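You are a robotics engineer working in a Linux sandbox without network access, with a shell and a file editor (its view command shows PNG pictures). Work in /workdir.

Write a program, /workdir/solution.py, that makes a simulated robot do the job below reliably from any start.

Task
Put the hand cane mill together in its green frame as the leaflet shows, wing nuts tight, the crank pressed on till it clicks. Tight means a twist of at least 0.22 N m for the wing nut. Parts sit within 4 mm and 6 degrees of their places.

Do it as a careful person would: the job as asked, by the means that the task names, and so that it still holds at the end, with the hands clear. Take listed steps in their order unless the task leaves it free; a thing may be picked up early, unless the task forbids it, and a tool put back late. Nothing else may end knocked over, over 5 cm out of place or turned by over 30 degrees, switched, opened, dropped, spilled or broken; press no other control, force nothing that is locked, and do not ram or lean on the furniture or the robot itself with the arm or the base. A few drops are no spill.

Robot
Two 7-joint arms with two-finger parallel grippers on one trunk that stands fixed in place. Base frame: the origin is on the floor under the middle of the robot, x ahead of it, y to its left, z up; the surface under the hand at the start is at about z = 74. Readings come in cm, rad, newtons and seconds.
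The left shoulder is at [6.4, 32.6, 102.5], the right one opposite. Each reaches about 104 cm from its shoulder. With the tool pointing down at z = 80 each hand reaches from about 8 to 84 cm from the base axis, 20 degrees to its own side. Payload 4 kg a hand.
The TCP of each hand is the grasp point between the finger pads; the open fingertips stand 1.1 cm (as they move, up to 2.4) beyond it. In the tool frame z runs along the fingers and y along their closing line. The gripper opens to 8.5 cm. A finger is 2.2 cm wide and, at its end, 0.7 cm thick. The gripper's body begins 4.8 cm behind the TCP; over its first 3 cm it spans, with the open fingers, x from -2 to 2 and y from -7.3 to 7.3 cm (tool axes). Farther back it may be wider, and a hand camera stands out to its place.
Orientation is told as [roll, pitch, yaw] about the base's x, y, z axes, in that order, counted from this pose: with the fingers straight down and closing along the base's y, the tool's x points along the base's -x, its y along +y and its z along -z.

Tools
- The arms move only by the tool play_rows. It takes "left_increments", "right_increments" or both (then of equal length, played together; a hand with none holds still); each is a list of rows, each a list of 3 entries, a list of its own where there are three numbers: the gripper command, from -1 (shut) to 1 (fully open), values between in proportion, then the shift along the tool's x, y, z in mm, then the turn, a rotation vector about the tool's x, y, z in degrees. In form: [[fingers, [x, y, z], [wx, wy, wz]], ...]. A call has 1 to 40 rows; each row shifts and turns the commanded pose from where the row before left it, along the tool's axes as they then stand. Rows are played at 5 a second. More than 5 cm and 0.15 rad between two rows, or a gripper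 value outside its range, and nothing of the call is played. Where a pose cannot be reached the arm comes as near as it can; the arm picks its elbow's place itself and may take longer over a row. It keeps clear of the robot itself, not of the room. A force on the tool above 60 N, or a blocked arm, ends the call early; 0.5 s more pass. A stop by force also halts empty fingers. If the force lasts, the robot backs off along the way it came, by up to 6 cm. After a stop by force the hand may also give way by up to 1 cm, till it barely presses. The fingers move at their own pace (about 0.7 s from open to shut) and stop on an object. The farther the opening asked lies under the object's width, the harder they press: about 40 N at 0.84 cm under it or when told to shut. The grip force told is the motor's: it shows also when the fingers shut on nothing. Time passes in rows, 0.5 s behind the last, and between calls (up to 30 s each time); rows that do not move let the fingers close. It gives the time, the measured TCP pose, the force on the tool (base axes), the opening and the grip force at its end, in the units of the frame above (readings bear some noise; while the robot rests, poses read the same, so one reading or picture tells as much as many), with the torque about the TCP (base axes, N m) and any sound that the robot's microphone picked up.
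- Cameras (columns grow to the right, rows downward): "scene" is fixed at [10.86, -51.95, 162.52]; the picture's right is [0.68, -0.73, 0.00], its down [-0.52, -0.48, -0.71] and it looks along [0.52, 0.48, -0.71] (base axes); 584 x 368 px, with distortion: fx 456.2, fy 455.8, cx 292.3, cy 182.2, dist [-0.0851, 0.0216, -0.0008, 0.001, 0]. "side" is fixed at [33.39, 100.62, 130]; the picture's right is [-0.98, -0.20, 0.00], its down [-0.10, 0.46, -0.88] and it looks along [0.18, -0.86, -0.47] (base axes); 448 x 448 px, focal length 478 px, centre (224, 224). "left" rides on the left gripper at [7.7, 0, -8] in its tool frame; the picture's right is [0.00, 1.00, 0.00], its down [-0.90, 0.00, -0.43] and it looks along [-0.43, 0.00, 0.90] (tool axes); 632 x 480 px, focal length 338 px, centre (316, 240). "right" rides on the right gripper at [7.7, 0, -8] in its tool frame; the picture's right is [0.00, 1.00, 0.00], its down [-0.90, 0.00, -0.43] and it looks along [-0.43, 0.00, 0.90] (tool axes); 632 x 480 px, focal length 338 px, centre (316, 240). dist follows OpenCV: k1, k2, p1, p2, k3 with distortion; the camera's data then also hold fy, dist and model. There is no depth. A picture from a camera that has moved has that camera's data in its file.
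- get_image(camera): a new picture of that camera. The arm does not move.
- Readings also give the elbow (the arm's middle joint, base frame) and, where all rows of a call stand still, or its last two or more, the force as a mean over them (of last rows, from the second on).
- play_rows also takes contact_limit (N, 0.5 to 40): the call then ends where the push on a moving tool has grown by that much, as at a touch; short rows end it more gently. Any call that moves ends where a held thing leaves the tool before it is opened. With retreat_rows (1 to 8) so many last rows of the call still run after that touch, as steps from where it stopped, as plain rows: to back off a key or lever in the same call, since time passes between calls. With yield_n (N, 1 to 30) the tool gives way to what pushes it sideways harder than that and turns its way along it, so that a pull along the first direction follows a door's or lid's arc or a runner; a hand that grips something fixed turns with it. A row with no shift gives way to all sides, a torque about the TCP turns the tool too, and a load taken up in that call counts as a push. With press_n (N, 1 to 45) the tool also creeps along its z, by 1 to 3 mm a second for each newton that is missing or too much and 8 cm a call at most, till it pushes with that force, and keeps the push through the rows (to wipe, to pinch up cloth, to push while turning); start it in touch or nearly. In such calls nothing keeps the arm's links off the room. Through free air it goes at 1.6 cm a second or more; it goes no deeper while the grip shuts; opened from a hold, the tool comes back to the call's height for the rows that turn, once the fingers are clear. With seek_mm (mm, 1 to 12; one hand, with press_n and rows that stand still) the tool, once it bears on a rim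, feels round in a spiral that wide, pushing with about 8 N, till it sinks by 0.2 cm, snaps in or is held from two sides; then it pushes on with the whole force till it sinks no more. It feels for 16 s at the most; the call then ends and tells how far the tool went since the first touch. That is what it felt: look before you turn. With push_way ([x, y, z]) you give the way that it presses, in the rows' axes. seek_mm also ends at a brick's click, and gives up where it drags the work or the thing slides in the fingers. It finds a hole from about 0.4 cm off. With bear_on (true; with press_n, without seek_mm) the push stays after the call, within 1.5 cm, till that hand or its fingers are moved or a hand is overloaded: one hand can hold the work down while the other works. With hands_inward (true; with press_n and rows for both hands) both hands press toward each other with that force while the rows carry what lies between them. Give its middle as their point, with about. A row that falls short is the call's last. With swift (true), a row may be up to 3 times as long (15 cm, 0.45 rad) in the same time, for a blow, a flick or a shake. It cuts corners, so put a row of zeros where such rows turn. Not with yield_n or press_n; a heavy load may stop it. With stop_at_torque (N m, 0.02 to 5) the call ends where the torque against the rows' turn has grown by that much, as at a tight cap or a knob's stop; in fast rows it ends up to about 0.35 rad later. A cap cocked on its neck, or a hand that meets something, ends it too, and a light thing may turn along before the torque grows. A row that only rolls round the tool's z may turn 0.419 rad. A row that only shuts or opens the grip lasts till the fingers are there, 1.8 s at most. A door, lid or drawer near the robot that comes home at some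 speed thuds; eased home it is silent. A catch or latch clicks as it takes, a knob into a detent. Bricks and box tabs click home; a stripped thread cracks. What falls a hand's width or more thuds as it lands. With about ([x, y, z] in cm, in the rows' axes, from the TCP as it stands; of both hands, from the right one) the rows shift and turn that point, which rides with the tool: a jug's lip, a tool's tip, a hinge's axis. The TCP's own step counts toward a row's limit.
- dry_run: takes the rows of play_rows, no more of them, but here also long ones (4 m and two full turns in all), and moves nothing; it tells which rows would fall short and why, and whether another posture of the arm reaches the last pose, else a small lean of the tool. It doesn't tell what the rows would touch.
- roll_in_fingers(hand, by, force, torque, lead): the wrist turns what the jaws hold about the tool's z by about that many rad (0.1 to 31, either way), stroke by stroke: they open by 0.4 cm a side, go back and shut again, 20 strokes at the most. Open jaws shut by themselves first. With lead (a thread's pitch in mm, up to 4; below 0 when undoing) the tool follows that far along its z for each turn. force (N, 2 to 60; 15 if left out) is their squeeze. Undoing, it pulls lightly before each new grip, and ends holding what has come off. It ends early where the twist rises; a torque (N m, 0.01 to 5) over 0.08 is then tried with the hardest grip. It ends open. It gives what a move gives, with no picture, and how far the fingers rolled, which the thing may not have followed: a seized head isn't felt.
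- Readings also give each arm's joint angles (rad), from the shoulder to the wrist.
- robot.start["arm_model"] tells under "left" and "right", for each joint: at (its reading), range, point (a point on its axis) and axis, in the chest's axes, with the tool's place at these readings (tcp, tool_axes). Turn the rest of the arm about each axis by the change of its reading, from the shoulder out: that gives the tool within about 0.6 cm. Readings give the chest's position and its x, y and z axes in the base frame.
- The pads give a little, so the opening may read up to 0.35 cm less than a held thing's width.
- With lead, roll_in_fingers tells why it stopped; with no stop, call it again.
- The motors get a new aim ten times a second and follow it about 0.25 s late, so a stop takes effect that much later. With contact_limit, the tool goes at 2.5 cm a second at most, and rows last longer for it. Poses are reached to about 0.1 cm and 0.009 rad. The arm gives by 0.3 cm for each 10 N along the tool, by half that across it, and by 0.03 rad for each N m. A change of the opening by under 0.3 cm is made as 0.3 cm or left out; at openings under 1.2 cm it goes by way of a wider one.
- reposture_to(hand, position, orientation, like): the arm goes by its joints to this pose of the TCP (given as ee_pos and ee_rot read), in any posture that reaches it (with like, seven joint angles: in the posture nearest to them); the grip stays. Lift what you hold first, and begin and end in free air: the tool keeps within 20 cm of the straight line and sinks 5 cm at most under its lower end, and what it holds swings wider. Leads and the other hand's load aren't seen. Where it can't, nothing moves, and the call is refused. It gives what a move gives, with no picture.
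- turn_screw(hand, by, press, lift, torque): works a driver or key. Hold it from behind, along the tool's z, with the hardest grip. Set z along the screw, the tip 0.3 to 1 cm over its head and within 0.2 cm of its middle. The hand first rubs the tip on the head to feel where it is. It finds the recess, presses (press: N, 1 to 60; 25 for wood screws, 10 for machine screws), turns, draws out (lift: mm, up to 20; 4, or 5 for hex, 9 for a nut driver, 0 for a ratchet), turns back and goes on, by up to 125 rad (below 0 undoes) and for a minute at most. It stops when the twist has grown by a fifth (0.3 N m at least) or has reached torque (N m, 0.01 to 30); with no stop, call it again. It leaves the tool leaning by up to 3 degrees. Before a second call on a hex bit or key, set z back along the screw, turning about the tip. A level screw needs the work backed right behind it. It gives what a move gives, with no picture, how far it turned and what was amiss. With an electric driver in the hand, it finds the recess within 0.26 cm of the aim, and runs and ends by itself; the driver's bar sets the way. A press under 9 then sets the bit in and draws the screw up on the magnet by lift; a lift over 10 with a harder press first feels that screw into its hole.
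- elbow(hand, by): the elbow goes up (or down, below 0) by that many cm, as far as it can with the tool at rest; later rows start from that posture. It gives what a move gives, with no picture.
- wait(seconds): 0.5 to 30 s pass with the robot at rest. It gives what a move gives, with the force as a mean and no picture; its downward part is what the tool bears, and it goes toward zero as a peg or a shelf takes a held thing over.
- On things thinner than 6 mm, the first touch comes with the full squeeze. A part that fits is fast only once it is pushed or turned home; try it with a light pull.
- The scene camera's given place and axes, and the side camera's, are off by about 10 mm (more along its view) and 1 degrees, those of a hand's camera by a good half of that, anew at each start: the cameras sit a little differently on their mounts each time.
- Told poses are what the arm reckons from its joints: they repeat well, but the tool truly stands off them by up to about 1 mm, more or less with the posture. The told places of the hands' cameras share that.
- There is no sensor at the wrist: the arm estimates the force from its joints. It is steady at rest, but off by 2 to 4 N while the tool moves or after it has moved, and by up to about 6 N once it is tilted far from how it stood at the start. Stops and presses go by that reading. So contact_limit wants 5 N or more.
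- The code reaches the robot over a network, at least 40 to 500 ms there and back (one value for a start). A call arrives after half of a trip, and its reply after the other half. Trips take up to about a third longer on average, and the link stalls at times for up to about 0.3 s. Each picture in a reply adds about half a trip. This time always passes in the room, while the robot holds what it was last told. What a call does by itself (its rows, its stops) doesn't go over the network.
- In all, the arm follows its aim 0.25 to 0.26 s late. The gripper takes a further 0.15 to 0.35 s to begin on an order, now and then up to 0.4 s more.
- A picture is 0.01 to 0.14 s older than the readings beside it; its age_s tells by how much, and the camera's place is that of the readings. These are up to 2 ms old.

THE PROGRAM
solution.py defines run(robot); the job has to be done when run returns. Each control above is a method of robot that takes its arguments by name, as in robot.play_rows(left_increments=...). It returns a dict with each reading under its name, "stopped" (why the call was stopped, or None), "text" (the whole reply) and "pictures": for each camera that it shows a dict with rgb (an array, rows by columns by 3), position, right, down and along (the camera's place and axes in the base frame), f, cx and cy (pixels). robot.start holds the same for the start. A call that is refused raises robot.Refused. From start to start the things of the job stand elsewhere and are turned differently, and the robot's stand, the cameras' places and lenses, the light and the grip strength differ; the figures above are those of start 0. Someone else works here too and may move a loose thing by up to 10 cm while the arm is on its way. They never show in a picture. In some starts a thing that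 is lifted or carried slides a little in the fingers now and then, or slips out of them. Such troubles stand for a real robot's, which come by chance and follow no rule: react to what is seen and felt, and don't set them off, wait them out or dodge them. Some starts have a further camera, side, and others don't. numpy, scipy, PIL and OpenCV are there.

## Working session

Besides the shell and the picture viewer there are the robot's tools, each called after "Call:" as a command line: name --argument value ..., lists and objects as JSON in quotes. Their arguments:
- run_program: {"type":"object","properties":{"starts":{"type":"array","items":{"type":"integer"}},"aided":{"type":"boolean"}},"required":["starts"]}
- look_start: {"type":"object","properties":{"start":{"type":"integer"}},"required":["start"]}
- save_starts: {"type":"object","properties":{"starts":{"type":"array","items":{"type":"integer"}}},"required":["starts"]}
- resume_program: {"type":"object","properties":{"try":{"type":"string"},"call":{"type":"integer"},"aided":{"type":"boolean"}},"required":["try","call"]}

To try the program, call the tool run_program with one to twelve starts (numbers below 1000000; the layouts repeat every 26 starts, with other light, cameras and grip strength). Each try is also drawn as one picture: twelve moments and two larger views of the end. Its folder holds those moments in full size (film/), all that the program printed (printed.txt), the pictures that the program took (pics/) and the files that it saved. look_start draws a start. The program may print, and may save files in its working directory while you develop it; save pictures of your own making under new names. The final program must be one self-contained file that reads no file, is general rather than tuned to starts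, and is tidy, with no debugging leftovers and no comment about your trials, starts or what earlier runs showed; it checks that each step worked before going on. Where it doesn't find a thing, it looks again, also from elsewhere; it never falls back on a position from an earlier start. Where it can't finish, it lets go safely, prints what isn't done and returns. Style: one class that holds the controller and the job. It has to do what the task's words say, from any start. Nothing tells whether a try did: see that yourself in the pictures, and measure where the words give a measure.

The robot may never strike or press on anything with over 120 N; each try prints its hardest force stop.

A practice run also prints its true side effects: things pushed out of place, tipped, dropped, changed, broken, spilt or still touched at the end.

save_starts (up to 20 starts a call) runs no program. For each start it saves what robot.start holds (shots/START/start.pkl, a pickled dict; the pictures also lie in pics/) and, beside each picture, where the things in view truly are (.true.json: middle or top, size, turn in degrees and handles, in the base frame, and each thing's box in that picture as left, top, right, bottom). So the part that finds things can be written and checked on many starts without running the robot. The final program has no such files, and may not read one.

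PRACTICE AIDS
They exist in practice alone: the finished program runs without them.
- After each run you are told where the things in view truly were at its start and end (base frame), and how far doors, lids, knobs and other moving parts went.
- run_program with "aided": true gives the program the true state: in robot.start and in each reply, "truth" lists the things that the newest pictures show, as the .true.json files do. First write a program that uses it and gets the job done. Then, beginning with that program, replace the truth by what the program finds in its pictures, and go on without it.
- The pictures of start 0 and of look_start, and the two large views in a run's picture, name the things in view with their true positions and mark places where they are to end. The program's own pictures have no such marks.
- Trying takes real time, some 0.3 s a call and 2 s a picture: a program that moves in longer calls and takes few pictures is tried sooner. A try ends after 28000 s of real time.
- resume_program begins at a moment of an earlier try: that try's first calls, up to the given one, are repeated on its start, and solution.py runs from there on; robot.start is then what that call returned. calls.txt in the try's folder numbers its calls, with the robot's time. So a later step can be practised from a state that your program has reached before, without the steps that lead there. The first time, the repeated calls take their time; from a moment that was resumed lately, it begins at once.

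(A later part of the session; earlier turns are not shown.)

```bash
cd /workdir; cat src/h_move.py src/i_sight.py
```

```text
# ---------------------------------------------------------------- the robot at work

TABLE_LOW, TABLE_HIGH = (28, -66), (102, 62)
LIFT = np.array([(0, 0, 2.0)])
PERCHES = (0, 1.2, 3.2, 17.2)   # heights of the table, the base plate, the strainer and the bridge
SURE = 0.45
PATIENCE, HOPELESS = 12, 25
PITCH, NUT_OPENING, TIGHT = 0.1, 4.4, 0.5
EMPTY, SKIM = 0.08, 0.06


class MillAssembler:
    """Controls the robot and does the job. A step that goes wrong raises a RuntimeError and is tried again."""

    def __init__(self, robot):
        self.robot = robot
        chest = pose(robot.start["chest position"], np.transpose(robot.start["chest axes"]))
        self.arms = [make_arm(name, robot.start["arm_model"][name], chest) for name in ("left", "right")]
        self.kinds = make_kinds()
        self.things, self.frame, self.level = [], None, 74.0
        self.clicked, self.stop, self.setbacks, self.aim = False, None, [], None
        self.take_readings(robot.start)

    # ------------------------------------------------------------ moving

    def call(self, name, **arguments):
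        reply = getattr(self.robot, name)(**arguments)
        self.take_readings(reply)
        return reply

    def take_readings(self, reply):
        for arm in self.arms:
            if arm.name + "_ee_pos" in reply:
                rot = Rotation.from_euler("xyz", reply[arm.name + "_ee_rot"]).as_matrix()
                self.set_tool(arm, pose(reply[arm.name + "_ee_pos"], rot) @ DOWN)
                arm.width, arm.torque = reply[arm.name + "_gripper_width"], np.array(reply[arm.name + "_wrist_torque"])
                arm.joints = np.array(reply[arm.name + "_joint angles"])
                arm.wound = -arm.side * np.degrees(arm.joints[6])
        self.clicked |= any(sound in str(reply.get("heard")) for sound in ("click", "snap"))

    @staticmethod
    def set_tool(arm, T):
        arm.at = T
        if arm.held:
            arm.held.pose = T @ inv(arm.grip.tool)

    def play(self, arm, poses, **options):
        """Takes the tool through the poses; tells whether nothing stopped it."""
        rows = rows_for(arm.at, poses, arm.opening)
        for first in range(0, len(rows), 40):
            reply = self.call("play_rows", **{arm.name + "_increments": rows[first:first + 40]}, **options)
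            if reply["stopped"]:
                self.stop = reply["stopped"].split(";")[0]
                return False
            if "out of reach" in reply["text"] and unlike(arm.at, poses[:first + 40][-1]) > 0.3:
                raise RuntimeError("the arm is at the end of its reach")
        return True

    def glide(self, arm, *poses):
        """Moves straight from pose to pose, through free air."""
        if not self.play(arm, through([arm.at, *poses])):
            raise RuntimeError(self.stop)

    def feel(self, arm, *poses, force=7, pace=0.5):
        """Moves straight from pose to pose till it touches; tells whether it touched nothing."""
        return self.play(arm, through([arm.at, *poses], pace), contact_limit=force)

    def press(self, arm, poses, way, force):
        """Takes the tool through the poses while it pushes one way with a force."""
        return self.play(arm, poses, press_n=force, push_way=(way @ arm.at[:3, :3]).tolist())

    def set_fingers(self, arm, opening):
        if opening != arm.opening:
            arm.opening = opening
            self.play(arm, [arm.at])

    def others(self, *things):
        return [other for other in self.things if all(other is not thing for thing in things)]

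    def room(self, T, width, held=None, grip=None, apart_from=None, enough=1.5):
        """How far a hand at T, and what it holds, stay from the table and from the other things."""
        bodies = [(hand_model(round(width, 1)).whole, T)] + ([(held.kind.model, T @ inv(grip))] if held else [])
        for model, at in bodies:
            enough = min(enough, place(at, model.corners)[:, 2].min() - self.level)
            for thing in self.others(held, apart_from):
                enough = gap(model, at, thing.kind.model, thing.pose, enough) if enough > 0 else enough
        return enough

    def freedom(self, thing, T, enough):
        """How far a thing at the pose T stays from all others; below zero it would cut into one."""
        return min(gap(thing.kind.model, T, other.kind.model, other.pose, enough) for other in self.others(thing))

    def room_for(self, arm, T):
        if arm.held:
            return self.room(T, arm.grip.width, arm.held, arm.grip.tool)
        return self.room(T, arm.opening)

    def routes(self, arm, target):
        """Clear ways to the target within the arm's reach, the short ones first."""
        ends = [(T, self.room_for(arm, T)) for T in (arm.at, target)]

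        def clear(T):
            needed = min(1.4, *(0.7 * room - 0.05 + 0.12 * max(np.dot(apart(T, end), (1, 0.1)) - 3, 0) for end, room in ends))
            return self.room_for(arm, T) >= needed

        def leaving(T, back, height):
            stations = [T] + [backed(arm, T, back)] * bool(back)
            rise = height - stations[-1][2, 3]
            return stations + [drawn_in(arm, moved(stations[-1], rise * Z))] * int(rise > 1)

        top = max(arm.at[2, 3], target[2, 3])
        for back, height in itertools.product((0, 8), (0, *top + np.array([0, 3, 6, 10, 15, 20, 26]))):
            first, last = (leaving(T, back, height) for T, _ in ends)
            ways = [sweep(first[-1], last[-1], winding) for winding in (0, 1, -1)]
            for way in sorted(ways, key=lambda way: (unwinds(arm, first[-1:] + way), len(way)))[:2]:
                path = through(first) + way + through(last[::-1])
                if not reaches(arm, path[len(path) > 1:]).all() or not all(clear(T) for T in path[::4] + path):
                    break
                yield path

    def follow_route(self, arm, target):
        """Goes to the target by a route that the arm's joints allow; tells whether there was one."""
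        for path in itertools.islice(self.routes(arm, target), 4):
            rows = rows_for(arm.at, path[::-(len(path) // 30 + 1)][::-1], arm.opening)
            if "short" not in self.robot.dry_run(**{arm.name + "_increments": rows})["text"]:
                if not self.play(arm, path):
                    raise RuntimeError(self.stop)
                return True
        return False

    def reposture(self, arm, T):
        self.call("reposture_to", hand=arm.name, position=T[:3, 3].tolist(), like=posture_for(arm, T).tolist(),
                  orientation=Rotation.from_matrix((T @ DOWN)[:3, :3]).as_euler("xyz").tolist())

    def travel(self, arm, target):
        """Takes the hand to the target, with the other one out of the way."""
        for other in self.arms:
            if other is not arm and not other.parked:
                self.park(other)
                if not other.parked:
                    raise RuntimeError("the other hand can't get out of the way")
        twisted = arm.joints[1] < 0 and abs(arm.joints[0]) > 1.5
        arm.parked = False
        if twisted or not self.follow_route(arm, target):
            self.park(arm)
            arm.parked = False
            if not self.follow_route(arm, target):
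                raise RuntimeError("there is no clear way for the hand")

    def park(self, arm):
        """Takes the hand up and to its side, by way of other poses if need be, and the arm into its usual posture."""
        T = moved(leaning(15, -20 * arm.side, 0), (56, -52 * arm.side, self.level + 28))
        above = np.r_[np.clip(arm.at[0, 3], 48, 70), arm.at[1, 3], self.level + 30]
        plumb = leaning(0, azimuth(arm.at[:3, 1]) + 90, 0)[:3, :3]
        ways = [pose(T[:3, 3] + 6 * Z, arm.at[:3, :3]), pose(above, plumb), pose(T[:3, 3] + 12 * arm.side * Y + 6 * Z, plumb)]
        while not self.follow_route(arm, T) and ways:
            self.follow_route(arm, drawn_in(arm, ways.pop(0)))
        if arm.at[2, 3] > self.level + 26 and np.abs(arm.joints - posture_for(arm, T)).max() > 1.2:
            with contextlib.suppress(self.robot.Refused):
                self.reposture(arm, T)
        arm.parked = apart(arm.at, T)[0] < 20

    # ------------------------------------------------------------ seeing

    def look(self, arm):
        picture = self.call("get_image", camera=arm.name)["pictures"][arm.name]
        axes = Rotation.from_matrix(np.transpose([picture["right"], picture["down"], picture["along"]]))
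        self.set_tool(arm, pose(picture["position"], axes.as_matrix()) @ inv(MOUNT))
        return make_view(picture["rgb"], picture["f"], (picture["cx"], picture["cy"]), tool=arm.at,
                         camera=arm.at @ arm.mount, fingers=hand_model(round(max(arm.width, 0), 1)).fingers)

    def look_from(self, arm, T):
        self.travel(arm, T)
        return self.look(arm)

    def blockers(self, view, thing):
        """What may hide a thing in a picture."""
        back = inv(view.camera)
        return [(view.fingers, back @ view.tool, 0.1)] + [(other.kind.model, back @ other.pose, 0.03) for other in self.others(thing)]

    def cover(self, view, things):
        """The pixels that show the fingers or any of the things."""
        back = inv(view.camera)
        masks = [silhouette(view, view.fingers, back @ view.tool)]
        return grown(np.max(masks + [silhouette(view, thing.kind.model, back @ thing.pose) for thing in things], axis=0), 3) > 0

    def unexplained(self, view, thing):
        """The picture without the edges that other things account for."""
        known = np.zeros_like(view.edges)
        for model, T, _ in self.blockers(view, thing)[1:]:
            seen = visible(model, inv(T)[:3, 3])
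            seen = seen[in_picture(view, place(T, model.points[seen]))]
            a, b = (pixels_of(view, place(T, model.points[seen] + half * model.steps[seen])) for half in (-0.5, 0.5))
            for start, end, (du, dv) in zip(a.round().astype(int).tolist(), b.round().astype(int).tolist(), unit(b - a)):
                cv2.line(known, start, end, (dv * dv - du * du, -2 * du * dv), 5)
        new = (known * view.edges).sum(2) <= 0.7 * np.linalg.norm(view.edges, axis=2)
        return Record(**{**vars(view), "edges": view.edges * new[..., None]})

    def refit(self, thing, T, views, axes, sigmas, reaches):
        """The pose near T that suits the pictures best, and the share of the edges that they bear out.

        The sigmas tell how far the thing may be shifted along the axes and turned about them.
        """
        sights = [(view, inv(view.camera) @ axes, self.blockers(view, thing)) for view in views]
        base = inv(axes) @ T
        x, lengths = fit_edges(lambda x: [(view, thing.kind.model, seen @ twist(x) @ base, blockers)
                                          for view, seen, blockers in sights], sigmas, reaches)
        matched, length = lengths.sum(1)
        return Record(pose=axes @ twist(x) @ base, lengths=lengths, matched=matched, support=matched / (length + 60))

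    def best_match(self, thing, views, low, high, lies, known=(), count=4):
        """The best of the known poses and of those that a search of the table turns up.

        Of the lies that suit one place, the one that explains more edges is preferred.
        """
        kind, bare = thing.kind, [self.unexplained(view, thing) for view in views]
        under = "roller rest" if "roller" in kind.name else None
        covers = [self.cover(view, [other for other in self.others(thing) if other.kind.name != under]) for view in views]
        found = [T for lie in lies for T in search(bare, covers, kind.model, [lie], low, high, self.level, count)]
        matches = [Record(pose=thing.pose, support=0, matched=0)]
        for T, pictures in [(T, views) for T in known] + [(T, bare) for T in found]:
            middle = place(T, kind.model.middle)
            seeing = [view for view in pictures if in_picture(view, place(inv(view.camera), middle), -10)]
            if seeing:
                nearest = min(np.linalg.norm(view.camera[:3, 3] - middle) for view in seeing)
                height = 0.3 if self.near_seat(thing, T) else 0.03
                matches.append(self.refit(thing, T, seeing, pose(middle), [1, 1, height, kind.wobble, kind.wobble, 0.2],
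                                          (7, 4, 3) if nearest > 26 else (14, 7, 4, 3)))
        best = max(matches, key=lambda match: match.support)
        rivals = [match for match in matches if apart(*(T @ pose(kind.model.middle) for T in (match.pose, best.pose)))[0] < 2]
        return max(rivals, key=lambda match: match.support ** 3 * match.matched)

    def tumbled_match(self, thing, views, low, high):
        """The best pose of a thing that may lie anyhow, also on other things or against them."""
        model, bare = thing.kind.model, [self.unexplained(view, thing) for view in views]
        covers = [self.cover(view, [other for other in self.things if other.kind.name == "leaflet"]) for view in views]
        lies = [make_lie(model, turn(Y, -np.degrees(np.arccos(up[2]))) @ turn(Z, -azimuth(up))) for up in sphere(80)]
        best = Record(pose=thing.pose, support=0)
        for T in (T for height in PERCHES for T in search(bare, covers, model, lies, low, high, self.level + height, 8)):
            match = self.refit(thing, T, bare, pose(place(T, model.middle)), [1, 1, 1, 0.2, 0.2, 0.2], (10, 7, 4, 3))
            rests = min(self.freedom(thing, match.pose, 1), place(match.pose, model.corners)[:, 2].min() - self.level)
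            if match.support > best.support and abs(rests) < 0.35:
                best = Record(pose=usual_way_up(thing.kind, match.pose), support=match.support)
        return best

    @staticmethod
    def near_seat(thing, T):
        return any(apart(T, seat)[0] < 3 for seat in thing.seats)

    def calibrate(self, arm, views):
        """Finds the camera's true place on the hand, from pictures of the frame and of the finger pads."""
        pads, start = pads_model(), self.frame.pose

        def scene(x):
            back = inv(MOUNT @ twist(x[:6]))
            entries = [(view, self.frame.kind.model, back @ inv(view.tool) @ start @ twist(x[6:]), [(view.fingers, back, 0.15)])
                       for view in views]
            return entries + [(view, pads, back, []) for view in views[:3] * with_pads]

        x = np.r_[untwist(inv(MOUNT) @ arm.mount), np.zeros(6)]
        for with_pads, reaches in ((False, (24, 16, 12, 8, 5)), (True, (12, 8, 5, 3))):
            x, lengths = fit_edges(scene, [0.7] * 3 + [0.012] * 3 + [1, 1, 0.5, 0.001, 0.001, 0.05], reaches, x)
        if lengths[0].sum() < SURE * lengths[1].sum():
            raise RuntimeError("the frame isn't seen well")
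        arm.mount, self.frame.pose = MOUNT @ twist(x[:6]), start @ twist(x[6:])
        for view in views:
            view.camera = view.tool @ arm.mount

    def find_frame(self, aside):
        """Finds the frame and calibrates both cameras on it; returns pictures of the whole table."""
        def overhead(arm, x, y):
            return looking(leaning(25, 0, 0), (x - aside, aside - y * arm.side, self.level), 38)

        for arm in self.arms:
            self.reposture(arm, overhead(arm, 46 + aside, 38))
            arm.parked = True
        self.frame = Record(kind=self.kinds["frame"], pose=shift(x=100), fitted=True, seats=[])
        views, places = [], []
        for arm in self.arms:
            own = [self.look(arm)] + [self.look_from(arm, overhead(arm, x, y)) for x, y in ((76, 40), (76, 12), (50, 8))]
            if not places:
                corners = (TABLE_LOW, TABLE_HIGH) if aside else ((50, -25), (80, 25))
                self.frame.pose = self.best_match(self.frame, own[2:], *corners, self.frame.kind.lies).pose
                self.things = [self.frame]
            middle = place(self.frame.pose, 9 * Z)
            for lean, toward, roll in ((55, 20, 0), (25, 30, 90), (25, 10, -90)):
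                own.append(self.look_from(arm, looking(leaning(lean, toward * arm.side, roll * arm.side), middle, 29)))
            self.calibrate(arm, own)
            views, places = views + own, places + [self.frame.pose]
        self.frame.pose = between(*places, 0.5)
        self.level = self.frame.pose[2, 3]
        return views

    def survey(self):
        """Finds everything on the table."""
        for aside in (0, 4, -4):
            try:
                views = self.find_frame(aside)
                break
            except (RuntimeError, self.robot.Refused) as trouble:
                self.report(trouble)
                self.stand_clear()
                self.things = []
        else:
            raise LookupError("the frame can't be found")
        for kind in list(self.kinds.values())[1:]:
            for _ in range(kind.count):
                thing = Record(kind=kind, pose=shift(x=100), fitted=False, source=None, seats=[])
                match = self.best_match(thing, views, TABLE_LOW, TABLE_HIGH, kind.lies[:2 if kind.name == "wing nut" else 1])
                thing.pose, thing.seen = match.pose, match.support > SURE
                self.things.append(thing)
        for thing in self.things:
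            if thing.kind.pinches and not thing.seen:
                try:
                    self.find_again(thing)
                except (LookupError, RuntimeError) as trouble:
                    self.report(trouble)

    def check_place(self, thing, view):
        """Looks for a thing near its known place; tells whether the picture bears it out."""
        middle = place(thing.pose, thing.kind.model.middle)[:2]
        known = [thing.pose, *thing.seats * self.near_seat(thing, thing.pose)]
        match = self.best_match(thing, [view], middle - 2.5, middle + 2.5, lies_like(thing), known, 3)
        if match.support > SURE:
            thing.pose = min((match.pose @ twin for twin in thing.kind.twins), key=lambda T: apart(T, thing.pose)[1])
        return match.support > SURE

    def viewpoints(self, arm, spot):
        """Clear poses within reach from which the camera sees a spot of the table from different sides."""
        bearing = azimuth(spot - arm.shoulder)
        for roll in (0, 70, -70):
            poses = (looking(leaning(lean, bearing, roll), spot, distance) for lean in (25, 40, 55) for distance in (29, 35))
            yield from itertools.islice((T for T in poses if reaches(arm, [T])[0] and self.room(T, FULL_OPEN, enough=4) >= 4), 1)

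    def find_again(self, thing):
        """Searches for a thing that isn't where it was: first round that place, then all over the table."""
        last = place(thing.pose, thing.kind.model.middle)[:2]
        known = [T for T in (thing.pose, thing.source, *thing.seats) if T is not None]
        spots = sorted(box((46, 64, 82), (-48, -24, 0, 24, 48), (0,))[:, :2], key=lambda spot: np.linalg.norm(spot - last))
        for spot in [last, *spots, last]:
            arm, views = self.arms[int(spot[1] < 0)], []
            for T in self.viewpoints(arm, np.r_[spot, self.level]):
                self.travel(arm, T)
                self.set_fingers(arm, FULL_OPEN)
                views.append(self.look(arm))
            if len(views) > 1:
                match = self.best_match(thing, views, spot - 15, spot + 15, thing.kind.lies, known)
                if match.support < 0.6:
                    tumbled = self.tumbled_match(thing, views, spot - 15, spot + 15)
                    match = tumbled if tumbled.support > max(match.support, SURE) + 0.05 else match
                if match.support > SURE:
                    thing.pose, thing.seen = match.pose, True
                    return
        raise LookupError(f"the {thing.kind.name} can't be found")

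    def confirm(self, thing, T, view, axes, doubt, sigmas, guesses):
        """A thing's pose in a picture: close to T, unless a looser fit or one from the guesses is clearly better."""
        best = steady = self.refit(thing, T, [view], axes, doubt * np.repeat((1, 0.13), 3), (8, 5, 3) if doubt > 0.03 else (4, 3))
        for guess in [T, *guesses]:
            match = self.refit(thing, guess, [view], axes, sigmas, (14, 7, 4, 3))
            if gain(match, steady) > 0.14 and match.support > best.support:
                best = match
            if guess is T and best.support > 0.62:
                break
        return best

    def check_grip(self, arm, view):
        """Measures how the held thing sits in the fingers."""
        thing, grip, axes = arm.held, arm.grip, view.tool @ shift(z=1.5)
        slides = [-0.4 * Z, -0.9 * Z, 0.6 * axes[:3, 0], -0.6 * axes[:3, 0]]
        guesses = [moved(thing.pose, by) for by in slides] + [
            moved(axes @ turn(Y, angle) @ inv(axes) @ thing.pose, -down * Z) for angle in (-12, 12, -25, 25) for down in (0, 0.5)]
        plumb = axes @ turn(Y, np.degrees(np.arctan2(-axes[2, 0], -axes[2, 2])))
        match = self.confirm(thing, thing.pose, view, plumb, grip.doubt, [0.15, 0.06, 0.4, 0.02, 0.07, 0.03], guesses)
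        if match.support < (0.25 if thing.kind.name == "wing nut" else 0.35):
            raise RuntimeError(f"the {thing.kind.name} isn't seen in the fingers")
        thing.pose, grip.tool, grip.doubt = match.pose, inv(match.pose) @ view.tool, 0.015
        if unlike(grip.tool, grip.planned.tool) > 0.7:
            grip.planned = Record(tool=grip.tool, width=grip.width, give=0.5, cost=0)

    def drift(self, view, near):
        """How far the frame stands off its known pose in this picture, most exactly near a point."""
        match = self.refit(self.frame, self.frame.pose, [view], pose(near), [0.12] * 3 + [0.003] * 3, (7, 4, 3))
        return match.pose @ inv(self.frame.pose)
```

```bash
cd /workdir; cat src/j_plan.py src/k_skills.py
```

```text
    # ------------------------------------------------------------ planning

    def drawbacks(self, thing, spots):
        """How much the things round each spot of the table would hinder a hand that takes a thing there."""
        columns = (spots[:, None] + np.outer((0.3, 3, 6), Z)).reshape(-1, 3)
        free = np.min([distance(other.kind.model, place(inv(other.pose), columns)).reshape(-1, 3).min(1)
                       for other in self.others(thing)], axis=0) - thing.kind.model.radius
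        return 4 * (7 - free).clip(0) + 40 * (1.5 - free).clip(0, 1)

    def free_spots(self, thing):
        """Free places on the table to put a thing down: near where it is, and where one hand or both work well."""
        grid = box(np.arange(38, 82, 3), np.arange(-51, 52, 3), (self.level,))
        drawbacks = self.drawbacks(thing, grid)
        wishes = [thing.pose[:2, 3], (46, -14), (46, 14), (58, -32), (58, 32)]
        return grid[list({np.argmin(np.linalg.norm(grid[:, :2] - wish, axis=1) + drawbacks) for wish in wishes})]

    def way_up(self, thing):
        """Shifts that take a thing up from where it lies, and out from under what stands close by."""
        def room(aside):
            return min(self.freedom(thing, moved(thing.pose, aside + up * Z), 0.7) for up in (0.6, 2, 4, 6)) - 0.15 * aside.any()

        aside = max([0 * X] + [1.5 * place(turn(Z, heading), X) for heading in range(0, 360, 45)], key=room)
        return aside + np.outer((2, 0.6), Z) if aside.any() else LIFT

    def stops_for(self, thing, step):
        """Where a thing is now, its seats, and places to put it down for a new grip."""
        def stop(rest, entry=LIFT, cost=0, seat=False, left_at=None):
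            T = rest if left_at is None else left_at
            return Record(rest=rest, pose=T, path=[moved(rest if seat else T, by) for by in entry] + [T], cost=cost, seat=seat)

        frame, kind = self.frame.pose, thing.kind
        entry = step.entry @ frame[:3, :3].T
        way = unit(entry[-1])
        seats = [stop(T, entry, drop, True, moved(T, drop * way))
                 for seat in step.seats for twin in kind.twins for T in [frame @ seat @ twin] for drop in step.drops]
        rests = [stop(T @ lie.pose, cost=0.01 * apart(T, thing.pose)[0] + 0.2 * bool(k), left_at=T @ tilted)
                 for spot in self.free_spots(thing) for k, lie in enumerate(kind.lies) for tilted in lie.tilted
                 for T in (pose(spot) @ turn(Z, yaw) for yaw in range(0, lie.period, 30))]
        if thing.source is not None:
            rests.append(stop(thing.source, cost=0.5))
        here, off = stop(thing.pose, self.way_up(thing)), (thing.pose - seats[0].rest)[:3, 3]
        if np.linalg.norm(np.cross(off, way)) < 1 and -0.5 < off @ way < entry[-1] @ way:
            here = stop(thing.pose, entry - (off @ way) * way, seat=True)
        return [here] + seats + rests, range(1, len(seats) + 1)

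    def ill_luck(self, arm, tools):
        """A cost for tool poses like those at which this step has gone wrong before."""
        return sum(3 * (np.linalg.norm((tools - failed)[..., :3, :] * (4, 4, 4, 1), axis=(-2, -1)) < 1.5)
                   for other, failed in self.setbacks if other is arm)

    def hold_costs(self, stops, grasps, step):
        """What each grasp by each arm costs at each stop, judged by reach and by the room above the table."""
        grips, widths = np.array([grasp.tool for grasp in grasps]), np.array([grasp.width for grasp in grasps])
        tools, hovers = (np.array([stop.path[k] for stop in stops])[:, None] @ grips for k in (-1, 0))
        lean = np.degrees(np.arccos(-tools[..., 2, 2].clip(-1, 1)))
        possible = lean < 70
        for width in set(widths):
            corners = hand_model(round(width, 1)).whole.corners
            corners = corners[ConvexHull(corners).vertices]
            rows = tools[:, widths == width, 2]
            possible[:, widths == width] &= (rows[..., :3] @ corners.T).min(-1) + rows[..., 3] > self.level + 0.08
        seated, awkward = [stop.seat for stop in stops], 0.012 * lean
        if step.name == "wing nut":
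            possible[seated] &= (grips[:, 2, 2] < -0.999) & (widths < 1)
        if step.name == "crank":    # the wrist bears a sideways push best when the hand points a little forward
            awkward[seated] += 12 * np.abs(tools[seated, :, 0, 2] - 0.3)
        costs = np.full((len(stops), 2, len(grasps)), np.inf)
        for k, arm in enumerate(self.arms):
            costs[:, k][possible] = np.maximum(*(postures(arm, T[possible])[1].min(1) for T in (tools, hovers)))
            costs[:, k] += self.ill_luck(arm, tools)
        costs += (awkward + np.add.outer([stop.cost for stop in stops], [0.5 * grasp.cost for grasp in grasps]))[:, None]
        return costs.reshape(len(stops), -1)

    def crowding(self, thing, stop, arm, grasp):
        """The cost of what stands in the hand's way at a stop."""
        tool = stop.pose @ grasp.tool
        opening = grasp.width + (RELEASE if stop.seat else SLACK)
        way_in = through([T @ grasp.tool for T in stop.path], 1.5) + [stop.path[0] @ grasp.tool]
        way_out = [tool] + [backed(arm, tool, back) for back in (2, 4, 6.5, 9)]
        if not reaches(arm, way_in + way_out).all():
            return np.inf
        room = 1.0
        for T, width in [(T, opening) for T in way_out] + [(T, grasp.width) for T in way_in]:
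            room = self.room(T, width, apart_from=thing, enough=room) if room > 0.05 else room
        if room <= 0.05:
            return np.inf
        hidden = self.hidden(thing, stop.pose, (tool @ MOUNT)[:3, 3])
        return 0.25 * (1 - room) / (room + 0.1) + 5 * hidden ** 3

    def hidden(self, thing, T, eye):
        """The share of a thing's edges at the pose T that other things hide from the eye."""
        model = thing.kind.model
        points = place(T, model.points[visible(model, place(inv(T), eye))[::3]])
        return np.any([hides(other.kind.model, place(inv(other.pose), points), place(inv(other.pose), eye))
                       for other in self.others(thing)], axis=0).mean()

    def plan(self, thing, step):
        """The next leg of a thing's way to its seat, if there is one: the arm, its grasp and both ends."""
        stops, ends = self.stops_for(thing, step)
        holder = self.holder()
        grasps = grasps_of(thing.kind) + ([holder.grip.planned] if holder else [])
        holds = list(itertools.product(self.arms, grasps))
        costs = self.hold_costs(stops, grasps, step)
        checked = np.zeros(costs.shape, bool)
        if holder:
            costs[0], checked[0] = [0 if arm is holder and grasp is holder.grip.planned else np.inf for arm, grasp in holds], True
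        while True:
            total, legs = cheapest_chain(costs, ends)
            if total > HOPELESS:
                return None
            unchecked = [(stop, hold) for start, hold, end in legs for stop in (start, end) if not checked[stop, hold]]
            if not unchecked:
                arm, grasp = holds[legs[0][1]]
                return Record(arm=arm, grasp=grasp, start=stops[0], stop=stops[legs[0][2]], cost=total, legs=len(legs))
            for stop, hold in sorted(set(unchecked)):
                costs[stop, hold] += self.crowding(thing, stops[stop], *holds[hold])
                checked[stop, hold] = True
                if costs[stop, hold] == np.inf:
                    break

    def plan_rough(self, thing, step):
        """Any grip that takes a thing up from where it lies, if there is one."""
        here, grasps = self.stops_for(thing, step)[0][0], rough_grasps(thing)
        here.seat = False
        holds = list(itertools.product(self.arms, grasps))
        costs = self.hold_costs([here], grasps, step)[0] if grasps else []
        least, best = HOPELESS, None
        for cost, (arm, grasp) in sorted(zip(costs, holds), key=lambda entry: entry[0]):
            if cost < least and (cost := cost + self.crowding(thing, here, arm, grasp)) < least:
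                least, best = cost, Record(arm=arm, grasp=grasp, start=here)
        return best

    # ------------------------------------------------------------ handling

    def take(self, thing, leg):
        """Grips a thing, looking at it on the way; tells whether it lay as planned."""
        arm, grasp, planned = leg.arm, leg.grasp, thing.pose
        opening, T = grasp.width + (RELEASE if leg.start.seat else SLACK), planned @ grasp.tool
        arm.opening = min(arm.opening, max(opening, 1.3))
        for back in (9, 4):
            if back == 9:
                self.travel(arm, backed(arm, T, back))
            elif not self.feel(arm, backed(arm, T, back)):
                raise RuntimeError(f"something is in the way to the {thing.kind.name}")
            arm.opening = max(opening, 1.3)
            thing.seen = self.check_place(thing, self.look(arm))
            T = level_change(planned, thing.pose, thing.kind.model.middle) @ planned @ grasp.tool
            if not thing.seen or unlike(planned @ grasp.tool, T) > 1.2:
                return False
        if not self.feel(arm, backed(arm, T, 3.5), T @ shift(z=-0.6)) or (
                not self.feel(arm, T, pace=0.2) and apart(arm.at, T)[0] > 0.3):
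            self.glide(arm, backed(arm, T, 4))
            raise RuntimeError(f"the fingers struck the {thing.kind.name}")
        if place(T, hand_model(grasp.width).fingers.corners)[:, 2].min() < self.level + 0.35:
            self.feel(arm, moved(T, -1.2 * Z), force=5, pace=0.12)
            T = moved(T, ((arm.at - T)[2, 3] + SKIM) * Z)
            self.glide(arm, T)
        if grasp.width > 1.5:
            self.set_fingers(arm, grasp.width - 0.25)
        self.set_fingers(arm, 0)
        if not max(grasp.width - grasp.give, EMPTY) < arm.width < grasp.width + 0.3:
            self.let_go(arm, opening)
            raise RuntimeError(f"the fingers missed the {thing.kind.name}")
        thing.source, arm.held, self.clicked = None if leg.start.seat else thing.pose, thing, False
        arm.grip = Record(tool=inv(thing.pose) @ T, width=grasp.width, planned=grasp, doubt=0.06)
        return True

    def lift(self, arm, stop):
        """Takes the held thing up from where it lay."""
        if not self.feel(arm, *(moved(arm.at, (T - stop.pose)[:3, 3]) for T in stop.path[-2::-1]), force=25):
            self.let_go(arm, arm.grip.width + RELEASE)
            raise RuntimeError("the part doesn't come up")

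    def pluck(self, thing, step):
        """Takes up a thing that none of its proper grips can take, by any other grip."""
        leg = self.plan_rough(thing, step)
        if not leg:
            thing.seen = False
            raise RuntimeError(f"no grip takes the {thing.kind.name}")
        self.aim = leg.arm, thing.pose @ leg.grasp.tool
        if self.take(thing, leg):
            self.lift(leg.arm, leg.start)

    def let_go(self, arm, opening):
        arm.held = None
        self.set_fingers(arm, max(opening, 1.3))
        self.glide(arm, backed(arm, arm.at, 4))

    def put_down(self, arm, stop):
        self.travel(arm, stop.path[0] @ arm.grip.tool)
        self.check_grip(arm, self.look(arm))
        T = stop.pose @ arm.grip.tool
        if not self.feel(arm, moved(T, 0.5 * Z)):
            self.glide(arm, moved(T, LIFT[0]))
            raise RuntimeError(f"something lies under the {arm.held.kind.name}")
        self.feel(arm, moved(T, -0.05 * Z), force=5, pace=0.15)
        arm.held.pose = stop.rest
        self.let_go(arm, arm.grip.width + SLACK)

    def set_aside(self, arm):
        """Puts down what the hand holds by feel alone, and as nearly upright as it knows."""
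        thing = arm.held
        spot = min(self.free_spots(thing), key=lambda spot: np.linalg.norm(spot - (52, -28 * arm.side, self.level)))
        tools = np.array([moved(leaning(lean, toward, roll), spot + 4 * Z)
                          for lean in (0, 25, 50) for toward in range(0, 360, 30) for roll in (0, 180)])
        hovers = moved(tools, 2 * thing.kind.model.radius * Z)
        costs = (np.maximum(*(postures(arm, T)[1].min(1) for T in (tools, hovers))) + self.ill_luck(arm, tools)
                 + 3 * tools[:, 2, 2] - thing.kind.model.radius * (tools @ inv(arm.grip.tool))[:, 2, 2])
        best = min(range(len(tools)), key=lambda k: costs[k] + 20 * (self.room(tools[k], FULL_OPEN, apart_from=thing) < 0.5))
        self.aim = arm, tools[best]
        self.travel(arm, hovers[best])
        self.feel(arm, moved(tools[best], -2 * Z), force=6)
        self.let_go(arm, FULL_OPEN)
        thing.seen = False

    def sight(self, arm, stop):
        """Measures the held part and the frame in one picture; returns the stop's path as it is seen from here."""
        view = self.look(arm)
        self.check_grip(arm, view)
        drift = self.drift(view, stop.path[-2][:3, 3])
        return [drift @ T for T in stop.path]

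    def line_up(self, arm, stop):
        """Brings the held part exactly before its seat; returns the rest of its way, for the tool."""
        for tries in range(3):
            path = self.sight(arm, stop)
            miss = unlike(arm.held.pose, path[-2])
            if miss < 0.08 or tries == 2:
                return [T @ arm.grip.tool for T in path[-2:]]
            self.glide(arm, between(arm.at, path[-2] @ arm.grip.tool, 0.6 if tries or miss < 0.15 else 1))

    def insert(self, arm, stop):
        """Brings the held part to its seat, gently."""
        name = arm.held.kind.name
        self.travel(arm, stop.path[0] @ arm.grip.tool)
        path = self.sight(arm, stop)
        if self.crowding(arm.held, stop, arm, arm.grip.planned) == np.inf:
            raise RuntimeError(f"the {name} has slid in the fingers")
        arm.way_out = [path[0] @ arm.grip.tool]
        for T in path[1:-1]:
            if not self.feel(arm, T @ arm.grip.tool, force=8):
                raise RuntimeError(f"the {name} touched something on its way in")
            arm.way_out.insert(0, arm.at)
        way = unit((path[-1] - path[-2])[:3, 3])
        for aside in (0, 0, 0.13, -0.13):
            before, home = self.line_up(arm, stop)
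            off = aside * unit(np.cross(way, home[:3, 1]))
            if not self.feel(arm, moved(before, off), moved(home, off + 0.1 * way), force=8, pace=0.3):
                arm.grip.doubt = 0.05
            seat = self.sight(arm, stop)[-1]
            if unlike(arm.held.pose, seat) < 0.35:
                return
            self.glide(arm, moved(arm.at, (before - arm.at)[:3, 3] @ way * way))
        raise RuntimeError(f"the {name} doesn't go in")

    def press_on(self, arm, stop):
        """Presses the crank onto its spigot till it clicks."""
        way, straight = unit((stop.path[-1] - stop.path[-2])[:3, 3]), arm.at[:3, :3]
        for force in (28, 35, 42):
            if not self.clicked:
                self.press(arm, [arm.at] * 10, way, force)
        self.press(arm, [arm.at] * 10, way, 2)
        self.glide(arm, pose(arm.at[:3, 3], straight))
        if not self.clicked and self.feel(arm, moved(arm.at, -1.0 * way), force=10, pace=0.1):
            raise RuntimeError("the crank doesn't click")

    def roll(self, arm, degrees, sink=0.0, **options):
        """Turns the hand about its own axis, clockwise from above; tells whether nothing stopped it."""
        count = int(abs(degrees) / 12.1) + 1
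        return self.play(arm, [arm.at @ turn(Z, degrees * k / count) @ shift(z=sink * k / count) for k in range(1, count + 1)], **options)

    def tighten(self, arm, idle):
        """Turns a nut on in small steps; tells whether the twist rose well over its idle reading."""
        twists = [0]
        while arm.width > EMPTY and len(twists) < 10:
            self.roll(arm, 4)
            twists.append(arm.torque[2] - idle)
            if np.mean(twists[-2:]) > TIGHT or arm.width > 0.55 and twists[-1] > 0.6 * TIGHT:
                return True
        return False

    def screw_down(self, arm, stop):
        """Turns a nut down its stud by half turns, holding its wings by their faces, till it is tight."""
        nut, arm.held = arm.held, None
        grip = pose(arm.grip.planned.tool[2, 3] * Z, DOWN[:3, :3])
        idle, tight = [0], False
        for stroke in range(40):
            angle = np.clip(100 - arm.wound, 20, 240)
            if EMPTY < arm.width < 0.8:
                if self.roll(arm, angle, PITCH * angle / 360, stop_at_torque=0.35, **({} if stroke else {"press_n": 4})):
                    idle.append(arm.torque[2])
                else:
                    tight = self.tighten(arm, np.mean(idle))
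            self.set_fingers(arm, NUT_OPENING)
            if arm.wound > 40 and not tight:
                self.roll(arm, -180)
            wings = self.measure_nut(arm, nut, arm.at @ inv(grip), stop.rest)
            if tight and (nut.pose - stop.rest)[2, 3] < 0.3:
                stop.rest = pose(stop.rest[:3, 3], nut.pose[:3, :3])
                return
            if tight:
                raise RuntimeError("the wing nut jams on its stud")
            self.glide(arm, wings @ grip)
            self.set_fingers(arm, 0)
        raise RuntimeError("the wing nut doesn't get tight")

    def measure_nut(self, arm, nut, near, seat):
        """Measures how a nut stands on its stud; returns its pose as it is seen from here."""
        view = self.look(arm)
        drift = self.drift(view, seat[:3, 3])
        stud = place(drift, seat[:3, 3])
        for yaws, ups in (((0,), (0, 0.2, -0.2)), (range(-80, 100, 20), (0, 0.4, -0.4))):
            guesses = (shift(*stud[:2], near[2, 3] + up) @ turn(Z, azimuth(near[:3, 0]) + yaw) for yaw in yaws for up in ups)
            match = max((self.refit(nut, T, [view], T, [0.03, 0.03, 0.2, 0.003, 0.003, 0.1], (8, 5, 3)) for T in guesses),
                        key=lambda match: match.support)
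            if match.support > SURE:
                break
        if match.support < 0.35:
            nut.seen = False
            raise RuntimeError("the wing nut isn't seen on its stud")
        nut.pose = inv(drift) @ match.pose
        return shift(*stud[:2], match.pose[2, 3]) @ turn(Z, azimuth(match.pose[:3, 0]))

    def sits(self, arm, thing, seat):
        """Looks whether a part that was let go lies in its seat; the crank may have swung about its spigot."""
        swings = thing.kind.name == "crank"
        if swings:
            self.call("wait", seconds=4)
        view = self.look(arm)
        middle = place(seat, thing.kind.model.middle)
        drift = self.drift(view, middle)
        if swings:
            seat = inv(drift) @ max((self.refit(thing, drift @ seat @ turn(Y, angle), [view], drift @ seat,
                                                (0.01, 0.01, 0.01, 0.001, 0.2, 0.001), (14, 7, 4))
                                     for angle in range(0, 360, 15)), key=lambda match: match.matched * match.support).pose
        match = self.confirm(thing, drift @ seat, view, pose(middle), 0.05, [0.4] * 3 + [0.06] * 3,
                             [drift @ moved(seat, up * Z) for up in (0.5, 1, 1.7, 2.5)])
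        thing.pose, thing.seen = inv(drift) @ match.pose, match.support > 0.3
        return thing.seen and unlike(thing.pose, seat) < 0.4
```

```bash
cd /workdir; cat src/l_job.py src/z_run.py; cat exp/dev.py exp/main.py dev.sh build.sh
```

```text
    # ------------------------------------------------------------ the job

    def advance(self, thing, step):
        """Takes a part one leg further; tells whether it is in its place now."""
        if not thing.seen:
            self.find_again(thing)
            fast = {"wing nut": False, "crank": self.clicked}.get(step.name, True)
            if fast and min(unlike(thing.pose, seat) for seat in thing.seats) < 0.4 + 0.3 * self.clicked:
                return True
        leg = self.plan(thing, step)
        if not leg:
            if not self.holder():
                self.pluck(thing, step)
            if self.holder():
                self.set_aside(self.holder())
            return False
        arm = leg.arm
        self.aim = arm, (leg.stop if arm.held else leg.start).pose @ leg.grasp.tool
        if arm.held is not thing:
            if not self.take(thing, leg):
                return False
            if not (leg.start.seat and step.name == "wing nut"):
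                self.lift(arm, leg.start)
                self.check_grip(arm, self.look(arm))
                return False
        elif leg.stop.seat:
            self.insert(arm, leg.stop)
        else:
            self.put_down(arm, leg.stop)
            return False
        if step.name == "wing nut":
            self.screw_down(arm, leg.stop)
        if step.name == "crank":
            self.press_on(arm, leg.stop)
        arm.way_out = []
        self.let_go(arm, max(arm.opening, arm.grip.width + RELEASE))
        if not self.sits(arm, thing, leg.stop.rest):
            raise RuntimeError(f"the {thing.kind.name} doesn't sit right")
        return True

    def holder(self):
        return next((arm for arm in self.arms if arm.held), None)

    def recover(self, thing):
        """Gets the hands out of the frame after something went wrong, and finds out whether one still holds the part."""
        self.call("wait", seconds=1)
        for arm in self.arms:
            way_out, arm.way_out = arm.way_out, []
            if arm.held and arm.width < EMPTY:
                arm.held, thing.seen = None, False
                thing.pose = shift(*place(thing.pose, thing.kind.model.middle)[:2], self.level) @ thing.kind.lies[0].pose
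                way_out = way_out or [drawn_in(arm, moved(arm.at, 5 * Z))]
            if way_out:
                self.feel(arm, *way_out, force=20)
        if self.holder():
            try:
                self.check_grip(self.holder(), self.look(self.holder()))
            except RuntimeError:
                self.set_aside(self.holder())

    def fit(self, step):
        """Does one step of the leaflet."""
        loose = [thing for thing in self.things if thing.kind.name == step.name and not thing.fitted]
        thing = min(loose, key=lambda thing: np.linalg.norm((thing.pose - self.frame.pose @ step.seats[0])[:3, 3]))
        thing.seats = [self.frame.pose @ seat @ twin for seat in step.seats for twin in thing.kind.twins]
        if step.name == "wing nut":
            thing.seats += [thing.seats[0] @ turn(Z, yaw) @ shift(z=0.4) for yaw in range(0, 180, 20)]
        troubles, upset, self.setbacks = 0, False, []
        for _ in range(40):
            try:
                if upset:
                    upset = False
                    self.recover(thing)
                if self.advance(thing, step):
                    thing.fitted = True
                    return
            except (RuntimeError, self.robot.Refused) as trouble:
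                self.report(trouble)
                self.setbacks += [self.aim] * bool(self.aim)
                troubles, upset, self.aim = troubles + 1, True, None
                if troubles > PATIENCE:
                    break
        raise LookupError(f"the {step.name} isn't in its place")

    def report(self, trouble):
        print(f"trouble: {trouble}")

    def stand_clear(self):
        """Puts down whatever is still held and takes both hands away."""
        for arm in sorted(self.arms, key=lambda arm: arm.parked):
            try:
                if arm.held:
                    self.recover(arm.held)
                if arm.held:
                    self.set_aside(arm)
                self.park(arm)
            except (RuntimeError, self.robot.Refused) as trouble:
                self.report(trouble)

    def work(self):
        steps = make_steps()
        try:
            self.survey()
            while steps:
                self.fit(steps[0])
                steps.pop(0)
            print("the mill is put together")
        except (LookupError, RuntimeError, self.robot.Refused) as trouble:
            print(f"{trouble}; not fitted: {', '.join(step.name for step in steps)}")
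        self.stand_clear()


def run(robot):
    MillAssembler(robot).work()


import pickle,time,base64,zlib,traceback
np.set_printoptions(precision=2,suppress=True,linewidth=190)
class Dev(MillAssembler):
    verbose=False;setbacks=[];aim=None;finding=False;truth=();clicked=False;n=0;clock=0;tag='';pic=0
    def log(self,*a):
        open('log.txt','a').write('%d t%.0f '%(self.n,self.clock)+' '.join(str(x) for x in a)+'\n')
    def call(self,name,**k):
        r=super().call(name,**k);self.n+=1;self.clock=r.get('clock',self.clock);self.last=r
        if name=='get_image':
            self.pic=self.n;self.truth=r.get('truth') or ()
            if isinstance(self.truth,dict): self.truth=self.truth.get('things',())
        elif name=='play_rows':
            h='left' if 'left_increments' in k else 'right'
            if self.verbose or r['stopped'] or len(k)>1 or abs(k[h+'_increments'][0][2][2]-4)<1e-3: self.log('  rows',len(k[h+'_increments']),{a:b for a,b in k.items() if 'incr' not in a},r[h+'_ee_pos'],'F',r[h+'_wrist_force'],'T',r[h+'_wrist_torque'][2],'w',r[h+'_gripper_width'],(r['stopped'] or '')[:110])
            extra=[x for x in r if not x.startswith(('left_','right_','chest','clock','text','stopped','pictures','truth')) and 'joints allow' not in x]
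            if extra: self.log('  extra',{x:r[x] for x in extra})
        else: self.log(' ',name,r['stopped'])
        return r
    drops=None
    def follow_route(self,arm,target):
        if DROP and arm.held:
            if self.drops is None: self.rng=np.random.default_rng(int(abs(self.frame.pose[0,3])*1e5));self.drops={k for k in range(14) if self.rng.random()<DROP};self.log('DROPS',self.drops)
            path=next(self.routes(arm,target),None)
            if self.k in self.drops and path and self.rng.random()<.8:
                self.drops.remove(self.k);n=min(len(path),int(self.rng.integers(3,12)));self.play(arm,path[:n]);self.log('DROPPED',arm.held.kind.name,arm.held.pose[:3,3])
                self.set_fingers(arm,min(arm.grip.width+.8,8.5));self.call('wait',seconds=1);self.set_fingers(arm,0);raise RuntimeError('dropped')
        t=time.process_time();c=self.clock;ok=super().follow_route(arm,target)
        self.log(' route',arm.name,ok,target[:3,3],'err',np.round(apart(arm.at,target),2),'cpu%.1f %.0fs'%(time.process_time()-t,self.clock-c),np.array(self.last.get(arm.name+'_joint angles',0)));return ok
    def look(self,arm):
        v=super().look(arm);v.n=self.n;v.im=None;v.width=arm.width;self.view=v;return v
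    def draw(self,v,thing,T):
        if v.im is None: v.im=cv2.resize(v.rgb,None,fx=1.5,fy=1.5,interpolation=cv2.INTER_CUBIC)
        C=inv(v.camera)@T;s=sight_of(v,thing.kind.model,C,self.blockers(v,thing),3);m=misses(s,place(C,s.points),0.9)[1]
        for p,w in zip(s.start,m): cv2.circle(v.im,tuple(np.round((p+.5)*1.5-.5).astype(int)),1,(0,255,255) if w>.4 else (255,0,0),-1)
        cv2.imwrite('o%04d.jpg'%v.n,v.im[...,::-1])
        return (s.length@np.minimum(1.3*m,1))/(s.length.sum()+60),s.length.sum()
    def dump(self,v,what,thing,T):
        pickle.dump(dict(what=what,rgb=v.rgb,f=v.focal,c=v.centre+.5,tool=v.tool,camera=v.camera,widths=[a.width for a in self.arms],width=v.width,thing=([t is thing for t in self.things]+[True]).index(True),before=T,after=thing.pose,truth=self.truth,level=self.level,things=[(t.kind.name,t.pose) for t in self.things]),open('v%04d_%s.pkl'%(v.n,what),'wb'))
    def check_place(self,thing,v):
        T=thing.pose;ok=super().check_place(thing,v);d=untwist(inv(T)@thing.pose);self.dump(v,'place',thing,T)
        self.log(' place',thing.kind.name,ok,'q%.2f L%.0f'%self.draw(v,thing,thing.pose),place(thing.pose,thing.kind.model.middle),'d',d[:3],np.degrees(d[3:]));return ok
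    def best_match(self,thing,views,*a,**k):
        m=super().best_match(thing,views,*a,**k)
        if self.finding:
            self.dump(views[-1],'find',thing,m.pose);self.log(' find',thing.kind.name,len(views),'q%.2f'%m.support,place(m.pose,thing.kind.model.middle),m.pose[2,:3],self.true(thing))
            if m.support: self.draw(views[-1],thing,m.pose)
        elif not hasattr(thing,'seen'): self.log(' survey',thing.kind.name,'q%.2f'%m.support,place(m.pose,thing.kind.model.middle))
        return m
    def tumbled_match(self,thing,views,*a):
        t=time.process_time();m=super().tumbled_match(thing,views,*a);self.log(' tumbled q%.2f'%m.support,place(m.pose,thing.kind.model.middle),m.pose[2,:3],'cpu%.0f'%(time.process_time()-t))
        for v in views[:-1]: self.dump(v,'find',thing,m.pose)
        return m
    def true(self,thing):
        w=thing.kind.name.split()
        return [(t['centre'],t['yaw'],t['tilt']) for t in self.truth if all(x in t['name'] for x in w)]
    def find_again(self,thing):
        self.finding=True;self.log('FIND',thing.kind.name)
        try: super().find_again(thing)
        finally: self.finding=False
    def plan_rough(self,thing,step):
        t=time.process_time();f=super().plan_rough(thing,step);T=f and thing.pose@f.grasp.tool;self.log('ROUGH',f and (f.arm.name,f.grasp.width,T[:3,2],T[:3,1]),'cpu%.1f'%(time.process_time()-t));return f
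    def set_aside(self,arm):
        self.log('ASIDE');super().set_aside(arm)
    def check_grip(self,arm,v):
        G=arm.grip.tool;th=arm.held;T=th.pose
        try: super().check_grip(arm,v)
        finally:
            d=untwist(shift(z=-1.5)@inv(arm.grip.tool)@G@shift(z=1.5));self.dump(v,'grip',th,T)
            self.log(' grip',th.kind.name,'q%.2f L%.0f'%self.draw(v,th,th.pose),'d',d[:3],np.degrees(d[3:]),'w',arm.width)
    def drift(self,v,near):
        D=self.D=super().drift(v,near);self.log(' drift q%.2f L%.0f'%self.draw(v,self.frame,D@self.frame.pose),place(D,near)-near,np.degrees(untwist(D)[3:]));return D
    def sight(self,arm,stop):
        p=super().sight(arm,stop);d=arm.held.pose@inv(p[-1])
        self.log(' off seat',arm.held.pose[:3,3]-p[-1][:3,3],np.degrees(untwist(d)[3:]));return p
    def sits(self,arm,thing,seat):
        ok=super().sits(arm,thing,seat);self.dump(self.view,'sits',thing,seat);self.log('SITS',thing.kind.name,ok,'q%.2f L%.0f'%self.draw(self.view,thing,self.D@thing.pose),thing.pose[:3,3]-seat[:3,3],np.degrees(untwist(thing.pose@inv(seat))[3:]));return ok
    def measure_nut(self,arm,nut,near,seat):
        T=super().measure_nut(arm,nut,near,seat);self.dump(self.view,'nut',nut,near);self.log(' nut','q%.2f L%.0f'%self.draw(self.view,nut,self.D@nut.pose),nut.pose[:3,3]-seat[:3,3],'vs hand',T[:3,3]-near[:3,3]);return T
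    def tighten(self,arm,idle):
        ok=super().tighten(arm,idle);self.log(' tighten',ok,arm.torque[2],idle,arm.width);return ok
    def plan(self,thing,step):
        t=time.process_time();leg=super().plan(thing,step)
        if not leg: self.log('PLAN none',thing.kind.name);return leg
        def de(T):
            z=T[:3,2];return 'lean%.0f@%.0f cam%.0f'%(np.degrees(np.arccos(-z[2].clip(-1,1))),np.degrees(np.arctan2(z[1],z[0])),np.degrees(np.arctan2(T[1,0],T[0,0])))
        self.log('PLAN',thing.kind.name,leg.arm.name,'held' if leg.arm.held else '','w%.1f cost%.1f legs%d'%(leg.grasp.width,leg.cost,leg.legs),de(thing.pose@leg.grasp.tool),'->',de(leg.stop.pose@leg.grasp.tool),leg.stop.pose[:3,3],'cpu%.1f'%(time.process_time()-t));return leg
    def calibrate(self,arm,views):
        super().calibrate(arm,views);x=untwist(inv(MOUNT)@arm.mount);self.log('CAL',arm.name,x[:3],np.degrees(x[3:]),self.frame.pose[:3,3],np.degrees(untwist(self.frame.pose)[5]).round(2))
    def survey(self):
        super().survey()
        self.log('SURVEY',[(t.kind.name,place(t.pose,t.kind.model.middle)[:2].round(1).tolist()) for t in self.things])
    def report(self,trouble):
        self.log('TROUBLE',trouble,[l.strip()[-40:] for l in traceback.format_exc().split('\n') if 'File' in l][-4:]);print(self.n,trouble)
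    def fit(self,step):
        self.k=[i for i,s in enumerate(make_steps()) if s.name==step.name and np.allclose(s.seats[0],step.seats[0])][0];super().fit(step)
    def advance(self,thing,step):
        self.save();return super().advance(thing,step)
    def save(self):
        st=dict(k=self.k,level=self.level,clock=self.clock,n=self.n,things=[dict(vars(t),kind=t.kind.name) for t in self.things],arms=[dict(vars(a),held=[t is a.held for t in self.things].index(True) if a.held else None) for a in self.arms])
        pickle.dump(st,open('s%04d.pkl'%self.n,'wb'));self.log('STATE step',self.k)
    def load(self,st):
        self.kinds=make_kinds();self.level=st['level'];self.k=st['k'];self.n=st['n'];self.clock=st['clock']
        self.things=[Record(**dict(dict(seen=True,seats=[]),**dict(t,kind=self.kinds[t['kind']]))) for t in st['things']];self.frame=self.things[0]
        self.arms=[Record(**dict(dict(dict(way_out=[]),**a),held=None if a['held'] is None else self.things[a['held']])) for a in st['arms']]
class Counting:
    def __init__(s,robot): s.r=robot;s.start=robot.start;s.Refused=robot.Refused
    def __getattr__(s,n): return getattr(s.r,n)
    def dry_run(s,**k):
        r=s.r.dry_run(**k);s.m.n+=1
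        if 'short' in r['text']: s.m.log('  dry',r['text'][:200])
        return r
def start_dev(robot):
    c=Counting(robot)
    if STATE: m=Dev.__new__(Dev);m.robot=c;m.load(pickle.loads(zlib.decompress(base64.b64decode(STATE))));m.last={}
    else: m=Dev(c);m.k=0;m.last={}
    c.m=m
    return m
def run(robot):
    m=start_dev(robot)
    try:
        if not STATE: m.survey()
        else: m.call('wait',seconds=0.5)
        for step in make_steps()[m.k:STOP]: m.fit(step)
        m.k=STOP;m.save();print('DONE')
    except Exception as e:
        m.log(traceback.format_exc());print(repr(e)[:200])
    m.stand_clear()
    if robot.start.get('truth'): m.log(m.call('get_image',camera='scene').get('truth'))
    print('k',m.k,'n',m.n)
#!/bin/bash
# dev.sh STOP [state.pkl] [main file]
cd /workdir
python - "$@" <<'P'
import sys,zlib,base64
st=repr(base64.b64encode(zlib.compress(open(sys.argv[2],'rb').read())).decode()) if len(sys.argv)>2 and sys.argv[2]!='-' else 'None'
open('tmp/state.py','w').write('DROP=%s\nSTOP=%s\nSTATE=%s\n'%(__import__('os').environ.get('DROP',0),sys.argv[1],st))
P
./build.sh exp/dev.py tmp/state.py ${3:-exp/main.py}
#!/bin/bash
# build.sh            -> final solution; build.sh exp/x.py -> sources + experiment (own run())
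cd /workdir
if [ -z "$1" ]; then cat src/[a-z]_*.py > solution.py; else cat src/[a-y]_*.py "$@" > solution.py; fi
python -m py_compile solution.py && wc -l solution.py
```

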